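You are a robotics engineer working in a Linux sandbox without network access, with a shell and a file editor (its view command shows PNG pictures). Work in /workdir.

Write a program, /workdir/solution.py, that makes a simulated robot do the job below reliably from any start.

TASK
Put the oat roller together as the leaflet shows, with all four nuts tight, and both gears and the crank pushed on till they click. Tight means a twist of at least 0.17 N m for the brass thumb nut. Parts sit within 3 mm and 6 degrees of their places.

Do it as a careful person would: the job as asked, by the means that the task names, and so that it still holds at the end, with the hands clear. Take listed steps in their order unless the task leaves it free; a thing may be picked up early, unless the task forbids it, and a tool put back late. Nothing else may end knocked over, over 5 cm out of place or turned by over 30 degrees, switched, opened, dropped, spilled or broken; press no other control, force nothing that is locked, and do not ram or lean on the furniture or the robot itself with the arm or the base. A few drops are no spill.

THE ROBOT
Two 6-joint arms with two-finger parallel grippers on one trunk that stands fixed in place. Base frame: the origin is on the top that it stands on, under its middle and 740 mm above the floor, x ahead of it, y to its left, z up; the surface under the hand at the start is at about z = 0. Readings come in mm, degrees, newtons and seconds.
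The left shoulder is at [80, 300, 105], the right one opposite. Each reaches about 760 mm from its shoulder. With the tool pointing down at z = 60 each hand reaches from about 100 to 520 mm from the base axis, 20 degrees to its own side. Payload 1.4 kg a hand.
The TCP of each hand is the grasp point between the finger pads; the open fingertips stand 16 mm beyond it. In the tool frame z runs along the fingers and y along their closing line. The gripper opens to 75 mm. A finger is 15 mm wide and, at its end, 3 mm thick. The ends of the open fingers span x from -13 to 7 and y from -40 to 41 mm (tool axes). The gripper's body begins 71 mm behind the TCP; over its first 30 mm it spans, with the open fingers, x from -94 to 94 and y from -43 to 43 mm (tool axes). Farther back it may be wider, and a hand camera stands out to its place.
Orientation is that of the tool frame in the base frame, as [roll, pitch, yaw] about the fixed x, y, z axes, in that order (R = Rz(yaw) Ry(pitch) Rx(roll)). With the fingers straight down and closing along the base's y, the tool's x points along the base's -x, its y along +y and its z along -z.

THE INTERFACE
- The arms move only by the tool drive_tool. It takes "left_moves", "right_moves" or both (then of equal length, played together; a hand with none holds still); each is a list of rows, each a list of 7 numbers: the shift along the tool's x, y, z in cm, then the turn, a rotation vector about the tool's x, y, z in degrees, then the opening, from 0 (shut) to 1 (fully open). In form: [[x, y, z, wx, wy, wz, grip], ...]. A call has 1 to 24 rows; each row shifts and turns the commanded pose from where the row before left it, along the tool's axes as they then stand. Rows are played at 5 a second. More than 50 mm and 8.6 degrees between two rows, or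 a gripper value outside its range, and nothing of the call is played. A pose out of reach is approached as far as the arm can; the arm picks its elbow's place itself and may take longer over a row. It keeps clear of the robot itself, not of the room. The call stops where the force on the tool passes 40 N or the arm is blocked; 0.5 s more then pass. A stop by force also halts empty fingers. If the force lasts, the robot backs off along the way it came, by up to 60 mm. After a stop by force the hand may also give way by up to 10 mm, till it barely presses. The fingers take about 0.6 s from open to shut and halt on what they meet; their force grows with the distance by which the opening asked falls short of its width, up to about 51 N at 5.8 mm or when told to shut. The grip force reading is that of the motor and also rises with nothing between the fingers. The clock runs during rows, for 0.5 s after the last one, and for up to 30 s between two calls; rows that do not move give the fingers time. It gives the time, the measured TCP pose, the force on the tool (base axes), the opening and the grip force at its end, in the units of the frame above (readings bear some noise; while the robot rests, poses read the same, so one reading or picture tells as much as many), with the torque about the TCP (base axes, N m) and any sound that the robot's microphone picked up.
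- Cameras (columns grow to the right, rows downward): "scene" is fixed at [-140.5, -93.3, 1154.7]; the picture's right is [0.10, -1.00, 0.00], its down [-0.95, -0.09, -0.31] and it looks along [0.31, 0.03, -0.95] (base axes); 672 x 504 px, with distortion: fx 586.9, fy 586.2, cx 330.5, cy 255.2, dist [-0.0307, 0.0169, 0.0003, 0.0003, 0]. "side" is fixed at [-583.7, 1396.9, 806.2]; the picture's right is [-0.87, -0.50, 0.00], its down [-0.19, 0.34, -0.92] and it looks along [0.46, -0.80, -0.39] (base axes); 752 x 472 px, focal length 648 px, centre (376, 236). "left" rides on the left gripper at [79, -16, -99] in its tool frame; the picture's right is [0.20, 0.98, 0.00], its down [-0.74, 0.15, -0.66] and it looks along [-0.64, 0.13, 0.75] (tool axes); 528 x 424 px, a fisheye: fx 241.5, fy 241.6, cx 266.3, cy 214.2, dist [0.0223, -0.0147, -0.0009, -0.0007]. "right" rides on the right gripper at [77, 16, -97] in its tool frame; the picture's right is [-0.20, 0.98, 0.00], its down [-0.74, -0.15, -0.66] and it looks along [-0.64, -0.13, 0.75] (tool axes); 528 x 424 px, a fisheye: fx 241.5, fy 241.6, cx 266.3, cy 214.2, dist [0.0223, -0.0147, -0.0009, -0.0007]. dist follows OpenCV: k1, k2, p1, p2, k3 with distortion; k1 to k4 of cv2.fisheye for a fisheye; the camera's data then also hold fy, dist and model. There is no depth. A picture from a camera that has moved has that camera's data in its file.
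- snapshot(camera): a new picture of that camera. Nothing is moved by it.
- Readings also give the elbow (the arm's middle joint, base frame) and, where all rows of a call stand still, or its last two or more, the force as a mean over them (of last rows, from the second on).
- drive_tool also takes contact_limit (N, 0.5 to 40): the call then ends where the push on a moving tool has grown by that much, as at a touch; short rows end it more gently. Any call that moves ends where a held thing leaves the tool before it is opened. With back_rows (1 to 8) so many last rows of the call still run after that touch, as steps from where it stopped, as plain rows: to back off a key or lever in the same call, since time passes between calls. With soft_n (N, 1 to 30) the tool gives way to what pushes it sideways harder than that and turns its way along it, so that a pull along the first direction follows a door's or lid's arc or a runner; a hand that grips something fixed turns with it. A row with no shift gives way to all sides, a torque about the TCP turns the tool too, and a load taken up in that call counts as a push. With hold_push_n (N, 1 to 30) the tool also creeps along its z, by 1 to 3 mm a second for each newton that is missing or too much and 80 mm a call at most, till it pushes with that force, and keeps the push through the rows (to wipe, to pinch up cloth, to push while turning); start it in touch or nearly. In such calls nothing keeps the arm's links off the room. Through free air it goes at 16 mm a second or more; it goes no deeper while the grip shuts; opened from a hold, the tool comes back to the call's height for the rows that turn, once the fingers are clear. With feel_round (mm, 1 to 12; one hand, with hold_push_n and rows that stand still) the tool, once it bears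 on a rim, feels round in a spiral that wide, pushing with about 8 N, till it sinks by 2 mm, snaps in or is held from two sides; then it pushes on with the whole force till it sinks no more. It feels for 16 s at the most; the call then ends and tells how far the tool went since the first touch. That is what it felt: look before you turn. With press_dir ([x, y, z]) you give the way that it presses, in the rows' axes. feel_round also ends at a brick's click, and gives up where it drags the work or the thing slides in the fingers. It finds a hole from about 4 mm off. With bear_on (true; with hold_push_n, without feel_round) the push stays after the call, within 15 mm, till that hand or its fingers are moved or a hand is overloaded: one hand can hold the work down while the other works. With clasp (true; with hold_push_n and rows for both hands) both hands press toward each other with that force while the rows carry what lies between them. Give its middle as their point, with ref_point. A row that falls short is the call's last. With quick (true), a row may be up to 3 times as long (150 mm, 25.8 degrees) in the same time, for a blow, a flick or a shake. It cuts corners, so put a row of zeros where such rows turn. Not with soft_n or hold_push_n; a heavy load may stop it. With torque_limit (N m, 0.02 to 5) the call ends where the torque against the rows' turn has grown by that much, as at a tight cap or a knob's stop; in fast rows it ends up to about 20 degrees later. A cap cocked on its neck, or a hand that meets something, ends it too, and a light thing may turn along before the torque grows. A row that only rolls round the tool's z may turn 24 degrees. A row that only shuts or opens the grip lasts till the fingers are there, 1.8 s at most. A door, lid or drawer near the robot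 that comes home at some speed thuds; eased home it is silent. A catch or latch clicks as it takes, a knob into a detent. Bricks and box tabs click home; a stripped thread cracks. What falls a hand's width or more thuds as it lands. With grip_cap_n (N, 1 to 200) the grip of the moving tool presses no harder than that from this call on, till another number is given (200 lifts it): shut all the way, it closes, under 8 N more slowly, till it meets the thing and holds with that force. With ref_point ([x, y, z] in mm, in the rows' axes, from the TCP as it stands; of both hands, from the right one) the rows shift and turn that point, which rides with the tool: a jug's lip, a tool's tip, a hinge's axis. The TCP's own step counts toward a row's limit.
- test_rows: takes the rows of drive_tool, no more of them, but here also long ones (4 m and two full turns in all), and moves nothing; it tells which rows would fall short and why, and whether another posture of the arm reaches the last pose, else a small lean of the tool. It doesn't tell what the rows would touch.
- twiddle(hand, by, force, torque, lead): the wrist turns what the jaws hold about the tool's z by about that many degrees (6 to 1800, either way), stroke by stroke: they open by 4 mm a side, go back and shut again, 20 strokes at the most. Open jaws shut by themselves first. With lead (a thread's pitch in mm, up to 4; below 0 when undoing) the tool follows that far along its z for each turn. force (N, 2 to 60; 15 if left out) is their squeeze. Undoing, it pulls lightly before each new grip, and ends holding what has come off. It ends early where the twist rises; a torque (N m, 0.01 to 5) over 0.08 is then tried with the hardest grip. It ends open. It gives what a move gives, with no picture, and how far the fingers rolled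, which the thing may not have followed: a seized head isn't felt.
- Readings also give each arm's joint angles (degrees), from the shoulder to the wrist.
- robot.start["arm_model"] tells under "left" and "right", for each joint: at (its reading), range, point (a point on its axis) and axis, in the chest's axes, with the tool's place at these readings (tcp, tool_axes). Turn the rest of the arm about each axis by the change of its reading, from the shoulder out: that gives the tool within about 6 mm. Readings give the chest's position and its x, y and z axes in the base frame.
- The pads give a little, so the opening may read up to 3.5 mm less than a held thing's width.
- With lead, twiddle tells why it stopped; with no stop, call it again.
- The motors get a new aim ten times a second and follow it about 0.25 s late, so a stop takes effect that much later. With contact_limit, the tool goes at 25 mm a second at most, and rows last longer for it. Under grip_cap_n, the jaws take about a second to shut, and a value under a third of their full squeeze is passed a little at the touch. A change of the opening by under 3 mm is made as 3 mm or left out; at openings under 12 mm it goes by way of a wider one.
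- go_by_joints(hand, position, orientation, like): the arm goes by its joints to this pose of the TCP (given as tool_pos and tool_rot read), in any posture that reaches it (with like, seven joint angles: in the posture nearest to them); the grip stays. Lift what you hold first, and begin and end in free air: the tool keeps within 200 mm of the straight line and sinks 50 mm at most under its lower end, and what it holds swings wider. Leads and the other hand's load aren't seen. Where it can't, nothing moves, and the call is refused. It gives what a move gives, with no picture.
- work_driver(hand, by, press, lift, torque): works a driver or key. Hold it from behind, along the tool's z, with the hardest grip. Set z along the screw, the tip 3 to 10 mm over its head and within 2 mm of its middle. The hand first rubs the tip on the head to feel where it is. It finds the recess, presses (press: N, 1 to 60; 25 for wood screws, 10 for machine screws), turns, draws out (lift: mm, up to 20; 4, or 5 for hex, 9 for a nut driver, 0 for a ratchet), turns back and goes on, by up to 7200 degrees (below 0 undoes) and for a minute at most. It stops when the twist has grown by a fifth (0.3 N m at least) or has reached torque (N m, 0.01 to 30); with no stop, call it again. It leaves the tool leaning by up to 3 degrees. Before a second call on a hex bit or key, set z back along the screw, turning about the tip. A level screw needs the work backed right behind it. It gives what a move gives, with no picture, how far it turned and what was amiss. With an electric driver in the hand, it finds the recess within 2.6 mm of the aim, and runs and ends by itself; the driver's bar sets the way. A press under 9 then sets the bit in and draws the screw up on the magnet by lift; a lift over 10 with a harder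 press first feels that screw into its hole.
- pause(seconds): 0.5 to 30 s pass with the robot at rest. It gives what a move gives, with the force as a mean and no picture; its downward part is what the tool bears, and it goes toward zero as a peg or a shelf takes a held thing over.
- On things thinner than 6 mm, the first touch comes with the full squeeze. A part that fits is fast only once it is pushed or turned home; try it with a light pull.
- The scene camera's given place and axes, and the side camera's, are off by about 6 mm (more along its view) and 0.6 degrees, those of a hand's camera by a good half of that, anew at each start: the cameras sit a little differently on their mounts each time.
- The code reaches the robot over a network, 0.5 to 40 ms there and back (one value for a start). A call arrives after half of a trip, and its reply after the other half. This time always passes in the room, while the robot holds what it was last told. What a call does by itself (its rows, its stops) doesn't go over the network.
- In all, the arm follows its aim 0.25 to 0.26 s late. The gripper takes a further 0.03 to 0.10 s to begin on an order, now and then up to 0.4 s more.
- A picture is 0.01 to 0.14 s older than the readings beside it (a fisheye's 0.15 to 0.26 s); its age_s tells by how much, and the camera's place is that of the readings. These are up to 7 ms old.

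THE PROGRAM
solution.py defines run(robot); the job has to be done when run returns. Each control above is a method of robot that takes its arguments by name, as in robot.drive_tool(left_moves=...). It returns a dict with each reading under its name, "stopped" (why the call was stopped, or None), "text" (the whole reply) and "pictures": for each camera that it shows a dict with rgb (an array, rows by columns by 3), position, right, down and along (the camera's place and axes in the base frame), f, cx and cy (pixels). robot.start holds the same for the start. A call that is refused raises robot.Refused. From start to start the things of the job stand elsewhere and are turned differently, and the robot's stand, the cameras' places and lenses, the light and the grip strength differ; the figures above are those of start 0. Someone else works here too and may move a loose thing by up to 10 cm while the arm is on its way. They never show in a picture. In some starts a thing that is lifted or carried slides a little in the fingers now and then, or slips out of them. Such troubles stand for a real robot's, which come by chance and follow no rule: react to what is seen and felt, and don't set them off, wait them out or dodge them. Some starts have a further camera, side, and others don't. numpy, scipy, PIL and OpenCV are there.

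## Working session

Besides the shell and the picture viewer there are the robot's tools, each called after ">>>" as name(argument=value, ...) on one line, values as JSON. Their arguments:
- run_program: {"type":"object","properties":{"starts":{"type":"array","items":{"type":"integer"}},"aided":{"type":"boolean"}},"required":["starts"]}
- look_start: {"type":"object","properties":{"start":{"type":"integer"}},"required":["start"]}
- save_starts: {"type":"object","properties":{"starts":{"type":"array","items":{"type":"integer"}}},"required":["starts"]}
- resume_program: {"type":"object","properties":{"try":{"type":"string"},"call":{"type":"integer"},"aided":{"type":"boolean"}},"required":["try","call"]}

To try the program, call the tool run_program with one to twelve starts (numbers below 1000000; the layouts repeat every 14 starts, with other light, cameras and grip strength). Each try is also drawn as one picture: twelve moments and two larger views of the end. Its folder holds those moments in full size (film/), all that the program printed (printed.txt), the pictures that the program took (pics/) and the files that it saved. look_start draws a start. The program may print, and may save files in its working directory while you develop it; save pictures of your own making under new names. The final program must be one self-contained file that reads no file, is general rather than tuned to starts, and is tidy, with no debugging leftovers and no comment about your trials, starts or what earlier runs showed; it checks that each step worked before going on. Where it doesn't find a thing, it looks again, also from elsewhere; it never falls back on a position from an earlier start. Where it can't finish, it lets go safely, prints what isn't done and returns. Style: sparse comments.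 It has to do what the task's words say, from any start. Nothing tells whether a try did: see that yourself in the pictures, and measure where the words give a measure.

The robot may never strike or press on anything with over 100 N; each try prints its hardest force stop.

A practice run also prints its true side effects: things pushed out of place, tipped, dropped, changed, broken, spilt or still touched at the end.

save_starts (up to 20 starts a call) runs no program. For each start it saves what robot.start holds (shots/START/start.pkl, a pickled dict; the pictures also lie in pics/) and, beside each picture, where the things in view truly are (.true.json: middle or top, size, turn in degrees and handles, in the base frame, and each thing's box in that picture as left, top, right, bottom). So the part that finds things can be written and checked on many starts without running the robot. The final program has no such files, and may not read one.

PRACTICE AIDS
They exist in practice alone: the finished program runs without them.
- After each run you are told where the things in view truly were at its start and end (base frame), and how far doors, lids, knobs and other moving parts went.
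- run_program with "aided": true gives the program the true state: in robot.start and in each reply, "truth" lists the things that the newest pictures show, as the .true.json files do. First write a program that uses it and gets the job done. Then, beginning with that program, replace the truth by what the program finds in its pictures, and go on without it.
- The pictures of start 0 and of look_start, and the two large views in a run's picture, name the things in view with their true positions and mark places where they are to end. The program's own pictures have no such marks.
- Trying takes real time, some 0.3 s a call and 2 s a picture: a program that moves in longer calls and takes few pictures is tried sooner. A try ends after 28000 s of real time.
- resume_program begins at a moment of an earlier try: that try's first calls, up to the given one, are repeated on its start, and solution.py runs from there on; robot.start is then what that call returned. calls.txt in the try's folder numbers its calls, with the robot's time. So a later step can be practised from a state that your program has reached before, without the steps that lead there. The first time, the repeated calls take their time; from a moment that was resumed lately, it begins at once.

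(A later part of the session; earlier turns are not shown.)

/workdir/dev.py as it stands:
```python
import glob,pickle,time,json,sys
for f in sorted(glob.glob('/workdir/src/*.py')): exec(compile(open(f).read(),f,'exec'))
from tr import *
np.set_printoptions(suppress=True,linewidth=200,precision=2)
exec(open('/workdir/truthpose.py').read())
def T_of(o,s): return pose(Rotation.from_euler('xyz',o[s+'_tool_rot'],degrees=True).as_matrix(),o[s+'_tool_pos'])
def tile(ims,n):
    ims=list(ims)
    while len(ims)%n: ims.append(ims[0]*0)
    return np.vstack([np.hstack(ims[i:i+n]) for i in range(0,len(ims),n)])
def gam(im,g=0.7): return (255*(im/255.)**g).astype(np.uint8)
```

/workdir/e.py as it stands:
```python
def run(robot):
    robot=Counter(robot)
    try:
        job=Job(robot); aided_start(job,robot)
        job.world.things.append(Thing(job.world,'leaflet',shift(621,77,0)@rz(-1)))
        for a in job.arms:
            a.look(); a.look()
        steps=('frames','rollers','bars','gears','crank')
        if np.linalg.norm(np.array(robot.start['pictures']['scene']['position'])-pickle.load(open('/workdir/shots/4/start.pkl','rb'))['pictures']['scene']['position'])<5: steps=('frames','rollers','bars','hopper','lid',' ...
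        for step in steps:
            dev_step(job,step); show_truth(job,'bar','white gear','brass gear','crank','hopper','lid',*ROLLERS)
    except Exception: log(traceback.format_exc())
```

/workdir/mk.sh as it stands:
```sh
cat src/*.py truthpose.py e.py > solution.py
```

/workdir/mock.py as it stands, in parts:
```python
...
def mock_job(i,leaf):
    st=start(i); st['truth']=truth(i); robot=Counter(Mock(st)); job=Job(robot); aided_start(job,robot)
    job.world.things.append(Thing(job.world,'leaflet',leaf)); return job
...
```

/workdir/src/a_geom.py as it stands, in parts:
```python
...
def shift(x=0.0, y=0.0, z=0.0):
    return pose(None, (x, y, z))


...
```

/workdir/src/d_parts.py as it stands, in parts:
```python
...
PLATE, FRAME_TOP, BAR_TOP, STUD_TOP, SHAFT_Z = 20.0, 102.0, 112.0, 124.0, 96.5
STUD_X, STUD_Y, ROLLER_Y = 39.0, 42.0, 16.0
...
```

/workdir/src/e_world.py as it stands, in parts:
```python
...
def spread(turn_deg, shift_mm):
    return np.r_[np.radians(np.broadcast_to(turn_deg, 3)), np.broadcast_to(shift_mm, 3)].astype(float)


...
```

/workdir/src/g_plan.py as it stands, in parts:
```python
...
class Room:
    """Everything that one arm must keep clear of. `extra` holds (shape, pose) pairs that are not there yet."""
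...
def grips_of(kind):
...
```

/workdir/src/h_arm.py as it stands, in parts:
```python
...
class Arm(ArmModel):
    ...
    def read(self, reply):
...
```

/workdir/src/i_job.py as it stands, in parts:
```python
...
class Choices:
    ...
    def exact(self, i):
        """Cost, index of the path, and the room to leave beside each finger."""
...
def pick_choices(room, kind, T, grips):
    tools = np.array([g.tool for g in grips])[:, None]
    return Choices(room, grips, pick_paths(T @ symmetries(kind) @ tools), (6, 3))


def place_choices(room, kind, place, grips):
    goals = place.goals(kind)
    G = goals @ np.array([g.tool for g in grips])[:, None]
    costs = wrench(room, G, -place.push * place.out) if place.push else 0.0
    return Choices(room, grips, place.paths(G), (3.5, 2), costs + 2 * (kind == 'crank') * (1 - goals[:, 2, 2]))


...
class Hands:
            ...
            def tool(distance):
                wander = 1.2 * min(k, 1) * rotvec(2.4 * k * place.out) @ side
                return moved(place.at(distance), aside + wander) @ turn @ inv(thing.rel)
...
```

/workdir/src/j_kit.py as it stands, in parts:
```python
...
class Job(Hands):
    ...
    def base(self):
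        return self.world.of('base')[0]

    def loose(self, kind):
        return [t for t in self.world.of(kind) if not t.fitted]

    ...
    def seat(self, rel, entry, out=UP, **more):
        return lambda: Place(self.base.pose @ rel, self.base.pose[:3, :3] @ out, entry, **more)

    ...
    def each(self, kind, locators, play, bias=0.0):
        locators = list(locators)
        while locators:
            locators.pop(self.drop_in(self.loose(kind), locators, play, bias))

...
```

```bash
cd /workdir; cat src/j_kit.py src/z_dev.py truthpose.py mock.py m1.py
```

```text
# ---------------------------------------------------------------- the job

class Job(Hands):
    @property
    def base(self):
        return self.world.of('base')[0]

    def loose(self, kind):
        return [t for t in self.world.of(kind) if not t.fitted]

    def options(self, things, places):
        """Direct carries as (cost, arm, thing, pick choices, grip index, place index), cheapest first."""
        found = []
        for arm in self.arms:
            room = Room(arm, alone=True)
            grips = grips_of(things[0].kind)
            picks = [pick_choices(room, t.kind, t.pose, grips) for t in things]
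            for (thing, first), (k, place) in product(zip(things, picks), enumerate(places)):
                if first.bound.min() < np.inf:
                    cost, i = cheapest(first, place_choices(Room(arm, (thing,), alone=True), thing.kind, place, grips))
                    if i is not None:
                        found.append((cost, arm, thing, first, i, k))
        return sorted(found, key=lambda f: f[0])

    def free_spots(self, thing):
        """Middles of clear places on the table, which surely reaches as far as things stand on it."""
        stands = np.array([t.middle[:2] for t in self.world.things if not t.lost] + [(60, 300), (60, -300), (0, 0)])
        edges = ConvexHull(stands).equations
        grid = np.array(list(product(range(60, 640, 30), range(-660, 661, 30))), float)
        grid = grid[(grid @ edges[:, :2].T + edges[:, 2]).max(1) < -25]
        room = Room(self.arms[0], (thing,), alone=True)
        taken = cKDTree(np.vstack([room.points[:, :2], FIXED_BALLS[:3, :2]]))
        space = np.minimum(taken.query(grid)[0], np.linalg.norm(grid, axis=1) - 50) - thing.shape.radius
        return grid[space > 14], space[space > 14]

    def relay(self, thing, places):
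        """Sets a thing down where a hand can take it on to one of the places."""
        kind, grips = thing.kind, grips_of(thing.kind)
        spots, space = self.free_spots(thing)
        spin = rz(np.arange(0, 1 if kind in ROUND else 360, 20.0))
        lying = shift(*-thing.middle[:2]) @ thing.pose
        stops = (np.array([shift(*s) for s in spots])[:, None] @ spin @ lying).reshape(-1, 4, 4)
        cost = np.repeat(20 / np.minimum(space, 70), len(spin))
        legs = [[], []]
        for arm in self.arms:
            room = Room(arm, (thing,), alone=True)
            first = pick_choices(Room(arm, alone=True), kind, thing.pose, grips)
            legs[0] += [(arm, room, first, i, first.exact(i)[0]) for i in first.some(8)]
            for place in places:
                last = place_choices(room, kind, place, grips)
                legs[1] += [(arm, room, last, i, last.exact(i)[0]) for i in last.some(8)]
        log('relay', kind, [len(l) for l in legs], len(stops))  #D
        if not legs[0] or not legs[1]:
            raise Trouble('the %s cannot be %s' % (kind, 'put in place' if legs[0] else 'reached'))
        turns = symmetries(kind)[::3] if kind in ROUND else symmetries(kind)[:1] if kind in ROLLERS else symmetries(kind)
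        tables = []
        for leg in legs:
            table = []
            for arm, _, _, i, known in leg:
                G = stops[:, None] @ turns @ grips[i].tool
                table.append(known + grips[i].cost + np.maximum(strain(arm, G), strain(arm, G @ shift(z=-42))).min(1))
            tables.append(np.array(table))
        cost += tables[0].min(0) + tables[1].min(0)
        for s in np.argsort(cost)[:40]:
            if cost[s] == np.inf:
                break
            (arm, room, first, i, _), (taker, _, _, k, _) = (leg[t[:, s].argmin()] for leg, t in zip(legs, tables))
            then = Room(taker, (thing,), [(thing.shape, stops[s])], True)
            there = place_choices(room, kind, Place(stops[s]), [grips[i]]).exact(0)
            if there[1] is not None and pick_choices(then, kind, stops[s], [grips[k]]).exact(0)[1] is not None:
                self.pick(arm, thing, first, i)
                return self.set_down(arm, stops[s])
        raise Trouble('no place to set the %s down' % kind)

    def fetch(self, things, locators):
        """Gets one of the things into a hand that can put it in one of the places."""
        for _ in range(3):
            places = [locate() for locate in locators]
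            found = self.options(things, places)
            if found:
                _, arm, thing, first, i, k = found[0]
                self.pick(arm, thing, first, i)
                return arm, thing, k
            self.relay(min(things, key=lambda t: np.linalg.norm(t.middle - places[0].goal[:3, 3])), places)
        raise Trouble('the %s cannot be brought to its place' % things[0].kind)

    def seat(self, rel, entry, out=UP, **more):
        return lambda: Place(self.base.pose @ rel, self.base.pose[:3, :3] @ out, entry, **more)

    def drop_in(self, things, locators, play, bias=0.0):
        """Fits a part that only needs lowering into its place."""
        arm, thing, k = self.fetch(things, locators)
        turn, spare = self.insert(arm, locators[k])
        place = locators[k]()
        aside = bias * unit((place.goal[:3, 3] - self.base.middle) * [1, 1, 0])
        self.slide(arm, place, turn, 0, aside)
        self.let_go(arm, arm.hold.opening(spare), self.base)
        self.confirm(arm, thing, inv(self.base.pose) @ place.goal @ turn, play)
        return k

    def confirm(self, arm, thing, goal, play):
        self.world.pin(thing, goal, play)
        arm.look()
        log('SEATED', thing.kind, thing.match, np.round(twist_of(inv(goal) @ thing.rel) * [57.3, 57.3, 57.3, 1, 1, 1], 1))  #D
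        thing.fitted = True

    def each(self, kind, locators, play, bias=0.0):
        locators = list(locators)
        while locators:
            locators.pop(self.drop_in(self.loose(kind), locators, play, bias))

    def frames(self):
        self.each('frame', [self.seat(rz(a) @ shift(STUD_X, 0, PLATE), STUD_TOP - PLATE) for a in (0, 180)], spread((0.1, 0.1, 0.8), (0.6, 0.6, 0.1)))

    def box(self):
        self.each('box', [self.seat(shift(0, 0, PLATE), FRAME_TOP - PLATE)], spread((0.1, 0.1, 1), (1, 1, 0.1)))

    def rollers(self):
        for kind, y in (('fluted roller', -ROLLER_Y), ('black roller', ROLLER_Y)):
            self.each(kind, [self.seat(shift(0, y, SHAFT_Z), 21)], spread((50, 0.2, 0.5), (0.7, 0.5, 0.2)))

    def bars(self):
        self.each('bar', [self.seat(shift(a * STUD_X, 0, FRAME_TOP), STUD_TOP - FRAME_TOP) for a in (-1, 1)], spread((0.2, 0.2, 0.7), (0.5, 0.5, 0.1)), 1.2)

    def hopper(self):
        self.each('hopper', [self.seat(shift(0, 0, BAR_TOP), 11)], spread((0.2, 0.2, 1), (0.8, 0.8, 0.2)))

    def lid(self):
        hopper = self.world.of('hopper')[0]
        self.each('lid', [lambda: Place(hopper.pose @ shift(z=70), UP, 6)], spread((0.2, 0.2, 1.5), (1.2, 1.2, 0.2)))

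    def sweep(self, arm, nut):
        """The longest clear arc of tool poses round a nut, in the tightening direction."""
        room, found = Room(arm, (nut,), alone=True), [(-9, None)]
        axis = shift(*nut.pose[:2, 3], BAR_TOP + 12.5)
        for lean in (-45, -35, -25, -15, 0):
            G = axis @ rz(-np.arange(0, 360, 10.0)) @ DOWN @ ry(lean) @ shift(z=-10)
            Q, margin = arm.joints_for(G, False)
            clear = [m > 5 and room.crowding(T[None], 34) < 1 for T, m in zip(G, margin)]
            for i in np.flatnonzero(clear):
                arc = [i]
                for k in np.arange(i + 1, i + 19) % 36:
                    if not clear[k] or np.abs(Q[k] - Q[arc[-1]]).max() > 22:
                        break
                    arc.append(k)
                arc = arc[:len(arc) - 1 + len(arc) % 2]
                found.append((len(arc) + min(margin[arc].min(), 20) / 20 + lean / 100, G[arc]))
        return max(found, key=lambda f: f[0])

    def run_down(self, arm, arc, degrees):
        """Spins a nut with quick, light strokes."""
        aims = list(arm.chain.forward(arm.joints_for(arc[::2])[0]))
        for _ in range(40):
            count = min(len(aims), int(degrees / 20) + 1)
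            if count < 3:
                break
            here = int(np.argmin([gap(arm.aim, A)[1] for A in aims]))
            back = [arm.aim] + aims[here::-1][1:] + aims[:1]
            done = arm.play(back + aims[:count], [34] * len(back) + [20] * count, quick=True)
            degrees -= 20 * (count - 1 if done else np.argmin([gap(arm.aim, A)[1] for A in aims]))
        arm.resync()

    def twist(self, arm, nut):
        return arm.torque[2] + np.cross(arm.pose[:3, 3] - nut.pose[:3, 3], arm.force)[2] / 1000

    def tighten(self, arm, nut, arc):
        """Turns a nut on with the hardest grip until it resists well beyond the twist asked for."""
        Q = arm.joints_for(arc)[0]
        for _ in range(14):
            here = int(np.abs(Q - arm.q).sum(1).argmin())
            arm.fingers(34)
            arm.follow(Q[here::-1], trust=0, rest=1, quick=True)
            arm.fingers(0)
            arm.follow(Q[1:], trust=0, rest=0, torque_limit=0.22)
            log('tighten', arm.stopped, self.twist(arm, nut), arm.opening, arm.force, int(np.abs(Q - arm.q).sum(1).argmin()))  #D
            if arm.stopped or self.twist(arm, nut) > 0.18:
                T = arm.pose
                for extra in (4, 9, 14):
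                    arm.line(shift(*nut.pose[:3, 3]) @ rz(-extra) @ shift(*-nut.pose[:3, 3]) @ T, trust=0, rest=0)
                    log('  more', extra, self.twist(arm, nut), arm.opening, arm.force)  #D
                    if self.twist(arm, nut) > 0.33:
                        return True
        return False

    def nut(self, locators):
        arm, nut, k = self.fetch(self.loose('nut'), locators)
        turn, spare = self.insert(arm, locators[k], 4.5)
        place = locators[k]()
        self.slide(arm, place, turn, 6)
        self.let_go(arm, arm.hold.opening(spare), self.base)
        self.confirm(arm, nut, inv(self.base.pose) @ place.at(6) @ turn, spread((0.5, 0.5, 50), (0.2, 0.2, 0.6)))
        _, arc, arm = max(((*self.sweep(a, nut), a) for a in self.arms), key=lambda f: f[0] + 3 * (f[2] is arm))
        log('arc', arm.side, len(arc), arc[0][:3, 2])  #D
        self.clear_for(arm)
        start = int(np.argmin([gap(arm.pose, G)[1] for G in arc[::2]])) * 2
        arm.travel(arm.joints_for(arc[start] @ shift(z=-30))[0], 34)
        arm.look()
        arc = moved(arc, np.r_[nut.pose[:2, 3] - apply(arc[0], (0, 0, 10))[:2], 0])
        arm.line(arc[start])
        self.run_down(arm, arc, 1960)
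        if not self.tighten(arm, nut, arc):
            raise Trouble('a nut does not get tight')
        arm.resync()
        arm.fingers(34)
        arm.line(arm.pose @ shift(z=-36))
        self.world.put(nut, inv(self.base.pose) @ place.goal, self.base, spread((0.2, 0.2, 0.01), (0.2, 0.2, 1)))
        self.confirm(arm, nut, nut.rel, spread(5, 5))
        return k

    def nuts(self):
        locators = [self.seat(shift(*at, BAR_TOP), STUD_TOP - BAR_TOP) for at in STUDS]
        while locators:
            locators.pop(self.nut(locators))

    def shaft(self, kind, y, x, end, **more):
        roller = self.world.of('fluted roller' if y < 0 else 'black roller')[0]

        def locate():
            on_base = inv(self.base.pose) @ roller.pose
            along = unit(on_base[:3, 0] * [1, 1, 0])
            T = self.base.pose @ shift(*on_base[:3, 3]) @ rz(np.degrees(np.arctan2(along[1], along[0]))) @ shift(x)
            return Place(T if kind == 'crank' else T @ ry(90), T[:3, 0], end - x, **more)
        return locate

    def gear(self, kind, y, end):
        locate = self.shaft(kind, y, 48, end, push=16)
        arm, thing, _ = self.fetch(self.loose(kind), [locate])
        turn, spare = self.insert(arm, locate)
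        place, arm.heard = locate(), ''
        T = place.goal @ turn @ inv(thing.rel)
        arm.line(T, 3, trust=0, contact_limit=8)
        log('on', 'F', arm.force, arm.torque, 'off', self.off(thing, place, turn))  #D
        for force in (6, 12, 18, 24, 30):
            arm.line(T, 3, trust=0, push=(thing.rel[:3, 3], -force * place.out), rest=3)
            log('push', force, 'F', arm.force, arm.torque, 'off', self.off(thing, place, turn), 'click' in arm.heard)  #D
            if 'click' in arm.heard:
                break
        arm.line(T, 3, trust=0)
        self.let_go(arm, arm.hold.opening(spare), self.base)
        self.confirm(arm, thing, inv(self.base.pose) @ place.goal @ turn, spread((0.5, 0.5, 50), (0.5, 0.5, 3)))

    def gears(self):
        self.gear('white gear', ROLLER_Y, 60)
        self.gear('brass gear', -ROLLER_Y, 74)

    def crank(self):
        locate = self.shaft('crank', -ROLLER_Y, 61, 74, turns=rx(np.arange(-105, 106, 15.0)))
        arm, thing, _ = self.fetch(self.loose('crank'), [locate])
        turn, spare = self.insert(arm, locate)
        place, arm.heard = locate(), ''
        arm.line(place.at(-2) @ turn @ inv(thing.rel), 3, trust=0)
        log('on', 'F', arm.force, arm.torque, 'off', self.off(thing, place, turn))  #D
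        self.let_go(arm, arm.hold.opening(spare), self.base)
        show_truth(self, 'crank')  #D
        self.world.put(thing, inv(self.base.pose) @ place.goal, self.base, spread((10, 1, 1), (4, 0.5, 0.5)))
        arm.look()
        log('crank', thing.match, self.off(thing, place, np.eye(4)))  #D
        arm, tool = self.poke(thing, (17, 0, 0), place.out, 16)
        T = locate().goal @ tool
        for force in (6, 12, 18, 24, 30):
            arm.line(T, 3, trust=0, push=(TIP, -force * place.out), rest=3)
            log('push', force, 'F', arm.force, arm.torque, 'off', apply(inv(locate().goal), apply(arm.pose, TIP)), 'click' in arm.heard)  #D
            if 'click' in arm.heard:
                break
        arm.line(moved(T, 30 * place.out))
        self.world.loosen(thing, spread((5, 0, 0), (3, 0, 0)))
        self.confirm(arm, thing, inv(self.base.pose) @ place.goal, spread((10, 1, 1), (4, 0.5, 0.5)))


import pickle, time, os, traceback
np.set_printoptions(suppress=True, linewidth=250, precision=2)
LOG = None
T0 = time.time()


def log(*a):
    global LOG
    LOG = LOG or open('log.txt', 'w')
    print('%d %.0f' % (Counter.n, time.time() - T0), *a, file=LOG, flush=True)


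class Counter:
    n, pics, truth = 0, 0, {}

    def __init__(self, robot):
        self.robot, self.start, self.Refused = robot, robot.start, robot.Refused

    def __getattr__(self, name):
        def call(**kw):
            r = getattr(self.robot, name)(**kw)
            Counter.n += 1
            Counter.last = r
            return r
        return call


def note(self, reply):
    odd = [l for l in reply.get('text', '').split('\n') if l and not l.startswith(('left_', 'right_', 'chest', 'clock', 'picture', 'stops so far')) and 'joints allow' not in l]
    if odd and 'pictures' in reply and not reply['pictures']: log('   !', odd)


def drawn(self, tracks, before):
    log('  look', self.side, 'pic%d' % Counter.n, np.round(gap(before, self.camera), 1), ' '.join('%s%.0f' % (getattr(t.thing, 'kind', 'F')[:3], t.quality * 100) for t in tracks))
    os.makedirs('ov', exist_ok=True)
    im = cv2.resize((255 * (self.view.rgb[..., ::-1] / 255) ** 0.7).astype(np.uint8), None, fx=2, fy=2, interpolation=cv2.INTER_CUBIC)
    for t in tracks:
        for p in t.uv: im[int(np.clip(2 * p[1] + 1, 0, 847)), int(np.clip(2 * p[0] + 1, 0, 1055))] = (0, 255, 0) if t.quality > 0.38 else (0, 0, 255)
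    cv2.imwrite('ov/%d.jpg' % Counter.n, im, [1, 92])


Arm.note, Arm.drawn = note, drawn


class Saver(pickle.Pickler):
    def persistent_id(self, o):
        if isinstance(o, Counter): return 'robot'
        if isinstance(o, View): return 'none'
        if isinstance(o, type) and globals().get(o.__name__) is o and o.__module__ == Job.__module__: return 'class ' + o.__name__
        if isinstance(o, Shape): return 'shape ' + next(k for k in list(COUNT) + list(ROLLERS) if shape_of(k) is o)


class Loader(pickle.Unpickler):
    def persistent_load(self, k):
        return self.robot if k == 'robot' else None if k == 'none' else globals()[k[6:]] if k.startswith('class') else shape_of(k[6:])


def checkpoint(job, name):
    log('CHECKPOINT', name, 'call', Counter.n)
    with open('ck_%s.pkl' % name, 'wb') as f: Saver(f).dump((job, Counter.n))


def restore(path, robot):
    l = Loader(open(path, 'rb')); l.robot = robot
    job, Counter.n = l.load()
    return job


def aided_start(job, robot):
    things = {(t['name'], tuple(t['centre'])): t for t in robot.start['truth']}
    for i in range(14):
        known = {(t['name'], tuple(t['centre'])): t for f in glob.glob('/workdir/shots/%d/pics/*.true.json' % i) + glob.glob('/workdir/shots/%d/pics/*.true.json' % (i + 14)) for t in json.load(open(f))['things']}
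        if len(set(known) & set(things)) > 5: things.update(known); break
    if os.path.exists('/workdir/more/%d.json' % i): things.update({(t['name'], tuple(t['centre'])): t for t in json.load(open('/workdir/more/%d.json' % i))})
    rng = np.random.default_rng(0)
    for k, T in true_world(list(things.values())):
        t = Thing(job.world, k, T); job.world.things.append(t); job.world.put_on_table(t, moved(T, np.r_[rng.normal(size=2) * 1.5, 0]), 2, 2)
    log('things', len(job.world.things))


import glob, json


def truth_fix(job, kind):
    r = job.robot.snapshot(camera='scene')
    for k, T in true_world(r['truth']):
        if k == kind and T[2, 3] < 30:
            t = min(job.loose(k), key=lambda t: gap(t.pose, T)[0])
            if 10 < gap(t.pose, T)[0] < 130: log('TRUTH FIX', k, T[:3, 3]); job.world.put_on_table(t, T, 2, 2)


def show_truth(job, *names):
    r = job.robot.snapshot(camera='scene'); B = inv([T for k, T in true_world(r['truth']) if k == 'base'][0])
    log('TRUTH base', inv(B)[:2, 3], round(yaw_of(inv(B))), *['%s%s%d' % (KIND[t['name']][:3], np.round(apply(B, t['centre']), 1), t['yaw']) for t in r['truth'] if KIND.get(t['name']) in names and np.abs(apply(B, t['centre'])[:2]).max() < 110])


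def dev_step(job, step):
    for _ in range(3):
        try:
            getattr(job, step)(); break
        except Trouble as e:
            log('TROUBLE', e)
            if 'not where' not in str(e): raise
            for a in job.arms: job.park(a)
            truth_fix(job, str(e)[4:].split(' is')[0])
    checkpoint(job, step)
KIND={'oat roller base':'base','side frame':'frame','bearing bar':'bar','fluted roller':'fluted roller','black roller':'black roller','oat hopper':'hopper','hopper lid':'lid','flake box':'box','brass gear':'brass gear','white gear':'white gear','roller crank':'crank','brass thumb nut':'nut'}
def true_pose(t):
    k=KIND[t['name']]; x,y,z=t['centre']; a=t['yaw']
    if k=='frame': return shift(x,y,0)@rz(a)@shift(-7)
    if k=='box': return shift(x,y,0)@rz(a)@shift(0,10.5)
    if k=='fluted roller': return shift(x,y,25.5)@rz(a+90)@shift(-14)
    if k=='black roller': return shift(x,y,25.5)@rz(a+90)@shift(-7)
    if k=='crank': return shift(x,y,11)@rz(a-90)@rx(90)@shift(-30.5,0,27.5)
    return shift(x,y,0)@rz(a)
def true_world(tr):
    W=[(KIND[t['name']],true_pose(t)) for t in tr if t['name'] in KIND]; d=dict(W)
    if 'fluted roller' in d and 'black roller' in d:
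        c=(d['fluted roller'][:3,3]+d['black roller'][:3,3])/2; W.append(('cradle',pose(d['fluted roller'][:3,:3],[c[0],c[1],0])))
    return W
# kinematic stand-in for the robot: no pictures, perfect tracking; for debugging the planner
exec(open('dev.py').read())
import os; os.makedirs('/tmp/mock',exist_ok=True)
class Mock:
    class Refused(Exception): pass
    def __init__(s,st):
        s.start=st; s.T={k:T_of(st,k) for k in('left','right')}; s.g={k:75. for k in s.T}; s.job=None; s.rows=0
    def reply(s):
        r={'text':'','stopped':None,'pictures':{}}
        for k,T in s.T.items():
            r.update({k+'_tool_pos':T[:3,3].copy(),k+'_tool_rot':Rotation.from_matrix(T[:3,:3]).as_euler('xyz',degrees=True),k+'_opening':s.g[k],k+'_finger_force':0,k+'_force':[0,0,0],k+'_wrist_torque':[0,0,0.4]})
        return r
    def drive_tool(s,**kw):
        for k in s.T:
            for r in kw.get(k+'_moves',[]):
                m=3 if kw.get('quick') else 1; assert np.linalg.norm(r[:3])<=5*m and np.linalg.norm(r[3:6])<=8.6*m
                s.T[k]=nudge(s.T[k],np.r_[np.radians(r[3:6]),np.array(r[:3])*10]); s.g[k]=r[6]*75; s.rows+=1
                if r[6]==0: s.g[k]=s.width
        return s.reply()
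def fake_look(self,things=None):
    Counter.pics+=1
    for t in self.world.things: t.match=0.9
Arm.look=fake_look
STIFFNESS=STIFFNESS*1e4
_pick=Hands.pick
def pick(self,arm,thing,choices,i):
    self.robot.robot.width=choices.grips[i].width; return _pick(self,arm,thing,choices,i)
Hands.pick=pick
def log(*a):
    if a[0] not in('settle','closed','in hand','bite','down','slide','push','on','tighten','  more','SEATED'): print('%d %.1f'%(Counter.n,time.time()-T0),*a)
def show_truth(*a): pass
def mock_job(i,leaf):
    st=start(i); st['truth']=truth(i); robot=Counter(Mock(st)); job=Job(robot); aided_start(job,robot)
    job.world.things.append(Thing(job.world,'leaflet',leaf)); return job
if __name__=='__main__':
    job=mock_job(4,shift(621,77,0))
    for step in ('frames','box','rollers','bars'): getattr(job,step)()
    print(Counter.pics,job.robot.robot.rows)
exec(open('mock.py').read().split("if __name__")[0])
job=mock_job(4,shift(621,77,0))
for step in ('frames','box','rollers','bars','nuts','gears','crank','hopper','lid'): getattr(job,step)()
print(Counter.pics,job.robot.robot.rows)
```

```bash
cd /workdir; cat dev.py tr.py vw.py m2.py; cat > /tmp/q1.py <<'E'
exec(open('mock.py').read().split("if __name__")[0])
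print([(np.round(g.centre),g.width,round(g.cost,2), np.round(g.tool[:3,2],2)) for g in grips_of('black roller') if g.width>40])
job=mock_job(4,shift(621,77,0))
for step in ('frames','box'): getattr(job,step)()
job.each('fluted roller', [job.seat(shift(0, -ROLLER_Y, SHAFT_Z), 21)], spread((50, 0.2, 0.5), (0.7, 0.5, 0.2)))
t=job.loose('black roller')[0]; place=job.seat(shift(0, ROLLER_Y, SHAFT_Z), 21)()
gr=grips_of('black roller')
print(job.base.pose, t.pose)
for arm in job.arms:
    f=pick_choices(Room(arm,alone=True),t.kind,t.pose,gr); s=place_choices(Room(arm,(t,),alone=True),t.kind,place,gr)
    for i,g in enumerate(gr):
        if f.bound[i]<np.inf or g.width>40:
            a,b=f.exact(i),s.exact(i)
            if a[0]+b[0]<np.inf or g.width>40: print(arm.side,i,g.centre,g.width,round(g.cost,2),np.round(g.tool[:3,2],2),a,b)
E
python3 /tmp/q1.py 2>&1 | tail -80
```

```text
import glob,pickle,time,json,sys
for f in sorted(glob.glob('/workdir/src/*.py')): exec(compile(open(f).read(),f,'exec'))
from tr import *
np.set_printoptions(suppress=True,linewidth=200,precision=2)
exec(open('/workdir/truthpose.py').read())
def T_of(o,s): return pose(Rotation.from_euler('xyz',o[s+'_tool_rot'],degrees=True).as_matrix(),o[s+'_tool_pos'])
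def tile(ims,n):
    ims=list(ims)
    while len(ims)%n: ims.append(ims[0]*0)
    return np.vstack([np.hstack(ims[i:i+n]) for i in range(0,len(ims),n)])
def gam(im,g=0.7): return (255*(im/255.)**g).astype(np.uint8)
import json,glob,pickle,numpy as np
def truth(i):
    T={}
    for f in glob.glob(f'shots/{i}/pics/*.true.json'):
        for t in json.load(open(f))['things']:
            T[(t['name'],tuple(t['centre']))]=t
    return sorted(T.values(),key=lambda t:t['name'])
def start(i): return pickle.load(open(f'shots/{i}/start.pkl','rb'))
if __name__=='__main__':
    ab={'oat roller base':'BASE','side frame':'fr','bearing bar':'bar','fluted roller':'flu','black roller':'blk','oat hopper':'hop','hopper lid':'lid','flake box':'box','brass gear':'bg','white gear':'wg','roller crank':'crk','brass thumb nut':'nut'}
    for i in range(14):
        s=start(i)
        print(i,list(s['pictures']),'cam',s['pictures']['scene']['position'],round(s['pictures']['scene']['f']),s['pictures']['scene']['rgb'].shape[:2],s['pictures']['left']['rgb'].shape[:2],round(s['pictures']['left']['f']),s['pictures']['left'].get('model'))
        print('   ',' '.join(f"{ab.get(t['name'],t['name'])}({t['centre'][0]:.0f},{t['centre'][1]:.0f},{t['yaw']:.0f})" for t in truth(i)))
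exec(open('src/a_geom.py').read())
import pickle
from scipy.optimize import least_squares
def rect(pic,Pc,fov=50,size=440,up=None):
    "pinhole view centred on the camera-frame point Pc"
    L=Lens(pic); z=unit(Pc); u=np.array([0,1.,0]) if up is None else up
    x=unit(np.cross(-u,z)); y=np.cross(z,x); f=size/2/np.tan(np.radians(fov/2))
    g=(np.mgrid[:size,:size]-size/2)/f
    m=L.project(z+g[1][...,None]*x+g[0][...,None]*y).astype(np.float32)
    return cv2.remap(pic['rgb'][...,::-1].copy(),m[...,0],m[...,1],cv2.INTER_CUBIC)
def tile(ims,n):
    ims=list(ims)
    while len(ims)%n: ims.append(ims[0]*0)
    return np.vstack([np.hstack(ims[i:i+n]) for i in range(0,len(ims),n)])
def gam(im,g=0.7): return (255*(im/255.)**g).astype(np.uint8)
exec(open('mock.py').read().split("if __name__")[0])
def assemble(job,upto=99):
    W=job.world; B=job.base
    L=[('frame',rz(a)@shift(STUD_X,0,PLATE)) for a in(0,180)]+[('box',shift(0,0,PLATE)),('fluted roller',shift(0,-16,SHAFT_Z)),('black roller',shift(0,16,SHAFT_Z))]+[('bar',shift(a*39,0,FRAME_TOP)) for a in(-1,1)]+[('nut',shift(*s,BAR_TOP)) for s in STUDS]+[('white gear',shift(48,16,SHAFT_Z)@ry(90)),('brass gear',shift(48,-16,SHAFT_Z)@ry(90))]
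    for k,T in L[:upto]:
        if job.loose(k):
            t=job.loose(k)[0]; t.rel,t.parent,t.fitted=T,B,True
if __name__=='__main__':
  job=mock_job(4,shift(621,77,0)); assemble(job)
  th=job.loose('crank')[0]; place=job.shaft('crank',-16,61,74)(); g=grips_of('crank')
  for arm in job.arms:
    room=Room(arm,(th,),alone=True); c=place_choices(room,'crank',place,g)
    for i in np.flatnonzero(c.bound<np.inf):
        P=c.paths[i,0]
        print(arm.side,g[i].centre,g[i].tool[:3,2],g[i].tool[:3,0],round(c.bound[i],2),np.round([room.hand_gap(T,13) for T in P],1),room.ball_gaps(arm.joints_for(P,False)[0],False).min())
[(array([ 0.,  0., 12.]), 60, 0.87, array([ 0.  , -0.26, -0.97])), (array([ 0.,  0., 12.]), 60, 0.8, array([ 0.,  0., -1.])), (array([ 0.,  0., 12.]), 60, 0.87, array([ 0.  ,  0.26, -0.97])), (array([ 0.,  0., 12.]), 60, 0.87, array([-0.  ,  0.26, -0.97])), (array([ 0.,  0., 12.]), 60, 0.8, array([ 0.,  0., -1.])), (array([ 0.,  0., 12.]), 60, 0.87, array([ 0.  , -0.26, -0.97])), (array([ 0.,  0., 14.]), 60, 1.67, array([ 0.  , -0.71, -0.71])), (array([ 0.,  0., 14.]), 60, 1.48, array([ 0.  , -0.62, -0.79])), (array([ 0.,  0., 14.]), 60, 1.26, array([ 0.  , -0.47, -0.88])), (array([ 0.,  0., 14.]), 60, 1.26, array([ 0.  ,  0.47, -0.88])), (array([ 0.,  0., 14.]), 60, 1.67, array([-0.  ,  0.71, -0.71])), (array([ 0.,  0., 14.]), 60, 1.48, array([-0.  ,  0.62, -0.79])), (array([ 0.,  0., 14.]), 60, 1.26, array([-0.  ,  0.47, -0.88])), (array([ 0.,  0., 14.]), 60, 1.26, array([ 0.  , -0.47, -0.88]))]
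0 0.6 things 18
0 2.7 PICK frame left [ 104. -102.    0.] tool z [ 0.11 -0.72 -0.68] x [-0.11  0.67 -0.73] centre [ 0.  0. 71.] cost 0.7302479338842974 (np.float64(0.7772497162162677), np.int64(0), 6)
6 3.7 CARRY frame 0.5692322033394454 tool z [-0.01 -0.73 -0.68]
13 5.2 relay frame [8, 15] 522
13 5.3 PICK frame left [467. 261.   0.] tool z [ 0.  0. -1.] x [ 0.09 -1.    0.  ] centre [ 0.  0. 71.] cost 0.0 (np.float64(1.8699625714590093), np.int64(0), 6)
19 6.0 CARRY frame 0.8478755821815664 tool z [ 0.  0. -1.]
23 6.5 PICK frame left [414. 214.   0.] tool z [ 0.37  0.53 -0.77] x [-0.44 -0.63 -0.64] centre [ 0.  0. 71.] cost 0.5289256198347108 (np.float64(0.9920468446246936), np.int64(0), 6)
28 6.9 CARRY frame 0.4743933844735571 tool z [-0.01 -0.64 -0.77]
36 8.1 PICK box left [472. -88.   0.] tool z [ 0.5  -0.03 -0.87] x [-0.86  0.06 -0.5 ] centre [  0.  -74.5  23. ] cost 0.7975206611570247 (np.float64(0.940342868645903), np.int64(0), 6)
41 8.7 CARRY box 0.7096668195810633 tool z [-0.01 -0.5  -0.87]
48 10.5 PICK fluted roller right [ 232. -380.   26.] tool z [ 0.  0. -1.] x [ 0. -1.  0.] centre [8. 0. 0.] cost 0.26666666666666666 (np.float64(0.8453810389239604), np.int64(0), 6)
54 10.9 CARRY fluted roller 0.6818405220472253 tool z [ 0.01  0.34 -0.94]
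[[  -1.     -0.02    0.    275.97]
 [   0.02   -1.      0.   -182.49]
 [   0.      0.      1.     -0.  ]
 [   0.      0.      0.      1.  ]] [[   0.      1.      0.    292.2 ]
 [  -1.      0.      0.   -378.46]
 [   0.      0.      1.     25.5 ]
 [   0.      0.      0.      1.  ]]
left 108 [ 0.  0. 12.] 60 0.87 [ 0.   -0.26 -0.97] (inf, None, 3) (inf, None, 2)
left 109 [ 0.  0. 12.] 60 0.8 [ 0.  0. -1.] (inf, None, 3) (inf, None, 2)
left 110 [ 0.  0. 12.] 60 0.87 [ 0.    0.26 -0.97] (inf, None, 3) (inf, None, 2)
left 111 [ 0.  0. 12.] 60 0.87 [-0.    0.26 -0.97] (inf, None, 3) (inf, None, 2)
left 112 [ 0.  0. 12.] 60 0.8 [ 0.  0. -1.] (inf, None, 3) (inf, None, 2)
left 113 [ 0.  0. 12.] 60 0.87 [ 0.   -0.26 -0.97] (inf, None, 3) (inf, None, 2)
left 114 [ 0.   0.  13.5] 60 1.67 [ 0.   -0.71 -0.71] (inf, None, 3) (inf, None, 2)
left 115 [ 0.   0.  13.5] 60 1.48 [ 0.   -0.62 -0.79] (inf, None, 3) (inf, None, 2)
left 116 [ 0.   0.  13.5] 60 1.26 [ 0.   -0.47 -0.88] (inf, None, 3) (inf, None, 2)
left 117 [ 0.   0.  13.5] 60 1.26 [ 0.    0.47 -0.88] (inf, None, 3) (inf, None, 2)
left 118 [ 0.   0.  13.5] 60 1.67 [-0.    0.71 -0.71] (inf, None, 3) (np.float64(0.6932525905197615), np.int64(0), 3.5)
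left 119 [ 0.   0.  13.5] 60 1.48 [-0.    0.62 -0.79] (inf, None, 3) (np.float64(0.9108926546550359), np.int64(0), 3.5)
left 120 [ 0.   0.  13.5] 60 1.26 [-0.    0.47 -0.88] (inf, None, 3) (np.float64(1.397631126147152), np.int64(1), 3.5)
left 121 [ 0.   0.  13.5] 60 1.26 [ 0.   -0.47 -0.88] (inf, None, 3) (inf, None, 2)
right 49 [0. 0. 0.] 31 0.07 [-0.26 -0.   -0.97] (np.float64(1.2951352572012378), np.int64(35), 6) (np.float64(1.6326349412702734), np.int64(30), 3.5)
right 67 [0. 0. 0.] 31 0.67 [-0.26 -0.   -0.97] (np.float64(1.2115730536015614), np.int64(35), 6) (np.float64(1.1958155016156498), np.int64(31), 3.5)
right 85 [8. 0. 0.] 31 0.34 [-0.26 -0.   -0.97] (np.float64(1.4569265028049192), np.int64(35), 6) (np.float64(1.3457732146718275), np.int64(29), 3.5)
right 103 [8. 0. 0.] 31 0.94 [-0.26 -0.   -0.97] (np.float64(1.3098631923095734), np.int64(35), 6) (np.float64(1.1047292175857142), np.int64(30), 3.5)
right 104 [8. 0. 0.] 31 0.87 [ 0.  0. -1.] (np.float64(0.7050780182704434), np.int64(0), 6) (np.float64(2.016616033589695), np.int64(32), 3.5)
right 108 [ 0.  0. 12.] 60 0.87 [ 0.   -0.26 -0.97] (inf, None, 3) (np.float64(1.5601057127471702), np.int64(0), 3.5)
right 109 [ 0.  0. 12.] 60 0.8 [ 0.  0. -1.] (inf, None, 3) (np.float64(2.364964666277605), np.int64(35), 3.5)
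right 110 [ 0.  0. 12.] 60 0.87 [ 0.    0.26 -0.97] (inf, None, 3) (np.float64(2.703064655882752), np.int64(34), 3.5)
right 111 [ 0.  0. 12.] 60 0.87 [-0.    0.26 -0.97] (np.float64(1.0298019797837799), np.int64(35), 6) (inf, None, 2)
right 112 [ 0.  0. 12.] 60 0.8 [ 0.  0. -1.] (np.float64(1.0337984073277802), np.int64(0), 6) (inf, None, 2)
right 113 [ 0.  0. 12.] 60 0.87 [ 0.   -0.26 -0.97] (np.float64(1.1536423544889467), np.int64(2), 6) (inf, None, 2)
right 114 [ 0.   0.  13.5] 60 1.67 [ 0.   -0.71 -0.71] (inf, None, 3) (np.float64(1.0521796283553841), np.int64(2), 3.5)
right 115 [ 0.   0.  13.5] 60 1.48 [ 0.   -0.62 -0.79] (inf, None, 3) (np.float64(1.1130343351322274), np.int64(2), 3.5)
right 116 [ 0.   0.  13.5] 60 1.26 [ 0.   -0.47 -0.88] (inf, None, 3) (np.float64(1.2376120495973497), np.int64(1), 3.5)
right 117 [ 0.   0.  13.5] 60 1.26 [ 0.    0.47 -0.88] (inf, None, 3) (np.float64(2.027801640036027), np.int64(33), 3.5)
right 118 [ 0.   0.  13.5] 60 1.67 [-0.    0.71 -0.71] (np.float64(0.9195808895608906), np.int64(34), 6) (inf, None, 2)
right 119 [ 0.   0.  13.5] 60 1.48 [-0.    0.62 -0.79] (np.float64(0.8169730931049508), np.int64(34), 6) (inf, None, 2)
right 120 [ 0.   0.  13.5] 60 1.26 [-0.    0.47 -0.88] (np.float64(0.6782427175529906), np.int64(34), 6) (inf, None, 2)
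right 121 [ 0.   0.  13.5] 60 1.26 [ 0.   -0.47 -0.88] (np.float64(0.767133430301622), np.int64(3), 6) (np.float64(2.497498738591571), np.int64(2), 3.5)
```

```bash
cd /workdir; sh mk.sh; python3 -c "import ast;ast.parse(open('solution.py').read())"
```

```text
(no output)
```

>>> run_program(starts=[4,18], aided=true)

```text
start 4: the program ran to its end; ended at 378 s after 241 calls; force stops 0; side effects: oat gear is still touched; picture: runs/018_start4/film.png
truly, at the start (base frame, mm): oat roller base middle [277.0, -183.0, 62.0], turned 179.0 degrees; side frame middle [112.0, -100.0, 41.0], turned 9.0 degrees; bearing bar middle [287.0, 168.0, 11.0], turned -1.0 degrees; side frame middle [475.0, 261.0, 41.0], turned 5.0 degrees; bearing bar middle [337.0, 17.0, 11.0], turned -103.0 degrees; fluted roller middle [233.0, -394.0, 26.0], turned -180.0 degrees; black roller middle [293.0, -386.0, 26.0], turned -180.0 degrees; oat hopper middle [517.0, -214.0, 38.0], turned 57.0 degrees; hopper lid middle [502.0, -442.0, 17.0], turned 65.0 degrees; flake box middle [463.0, -86.0, 20.0], turned -94.0 degrees; brass gear middle [249.0, -666.0, 6.0], turned -7.0 degrees; white gear middle [368.0, -297.0, 6.0], turned 129.0 degrees; roller crank middle [170.0, -580.0, 11.0], turned -16.0 degrees; brass thumb nut middle [201.0, 253.0, 8.0], turned -12.0 degrees; brass thumb nut middle [540.0, 17.0, 8.0], turned 107.0 degrees; brass thumb nut middle [312.0, 274.0, 8.0], turned -173.0 degrees
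truly, at the end (base frame, mm): oat roller base middle [277.0, -183.0, 62.0], turned 179.0 degrees; side frame middle [323.0, -183.0, 61.0], turned 0.0 degrees; bearing bar middle [317.0, -183.0, 113.0], turned -1.0 degrees; side frame middle [231.0, -182.0, 61.0], turned 179.0 degrees; bearing bar middle [238.0, -182.0, 113.0], turned 179.0 degrees; fluted roller middle [263.0, -166.0, 96.0], turned 89.0 degrees; black roller middle [270.0, -199.0, 96.0], turned 89.0 degrees; oat hopper middle [277.0, -183.0, 150.0], turned 0.0 degrees; hopper lid middle [278.0, -183.0, 199.0], turned 179.0 degrees; flake box middle [463.0, -86.0, 20.0], turned -94.0 degrees; brass gear middle [249.0, -666.0, 6.0], turned -7.0 degrees; white gear middle [368.0, -296.0, 26.0], turned 129.0 degrees; roller crank middle [170.0, -580.0, 11.0], turned -16.0 degrees; brass thumb nut middle [201.0, 253.0, 8.0], turned -12.0 degrees; brass thumb nut middle [540.0, 17.0, 8.0], turned 107.0 degrees; brass thumb nut middle [312.0, 274.0, 8.0], turned -173.0 degrees

start 18: the program ran to its end; ended at 237 s after 158 calls; force stops 0; side effects: oat drive is still touched; picture: runs/018_start18/film.png
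truly, at the start (base frame, mm): oat roller base middle [277.0, -183.0, 62.0], turned 179.0 degrees; side frame middle [112.0, -100.0, 41.0], turned 9.0 degrees; bearing bar middle [287.0, 168.0, 11.0], turned -1.0 degrees; side frame middle [475.0, 261.0, 41.0], turned 5.0 degrees; bearing bar middle [337.0, 17.0, 11.0], turned -103.0 degrees; fluted roller middle [233.0, -394.0, 26.0], turned -180.0 degrees; black roller middle [293.0, -386.0, 26.0], turned -180.0 degrees; oat hopper middle [517.0, -214.0, 38.0], turned 57.0 degrees; hopper lid middle [502.0, -442.0, 17.0], turned 65.0 degrees; flake box middle [463.0, -86.0, 20.0], turned -94.0 degrees; brass gear middle [249.0, -666.0, 6.0], turned -7.0 degrees; white gear middle [368.0, -297.0, 6.0], turned 129.0 degrees; roller crank middle [170.0, -580.0, 11.0], turned -16.0 degrees; brass thumb nut middle [201.0, 253.0, 8.0], turned -12.0 degrees; brass thumb nut middle [540.0, 17.0, 8.0], turned 107.0 degrees; brass thumb nut middle [312.0, 274.0, 8.0], turned -173.0 degrees
truly, at the end (base frame, mm): oat roller base middle [277.0, -183.0, 62.0], turned 179.0 degrees; side frame middle [322.0, -183.0, 61.0], turned -1.0 degrees; bearing bar middle [287.0, 168.0, 11.0], turned -1.0 degrees; side frame middle [231.0, -183.0, 61.0], turned 179.0 degrees; bearing bar middle [337.0, 17.0, 11.0], turned -103.0 degrees; fluted roller middle [263.0, -165.0, 117.0], turned 82.0 degrees; black roller middle [293.0, -386.0, 26.0], turned -180.0 degrees; oat hopper middle [517.0, -214.0, 38.0], turned 57.0 degrees; hopper lid middle [502.0, -442.0, 17.0], turned 65.0 degrees; flake box middle [463.0, -86.0, 20.0], turned -94.0 degrees; brass gear middle [249.0, -666.0, 6.0], turned -7.0 degrees; white gear middle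 [368.0, -297.0, 6.0], turned 129.0 degrees; roller crank middle [170.0, -580.0, 11.0], turned -16.0 degrees; brass thumb nut middle [201.0, 253.0, 8.0], turned -12.0 degrees; brass thumb nut middle [540.0, 17.0, 8.0], turned 107.0 degrees; brass thumb nut middle [312.0, 274.0, 8.0], turned -173.0 degrees
```

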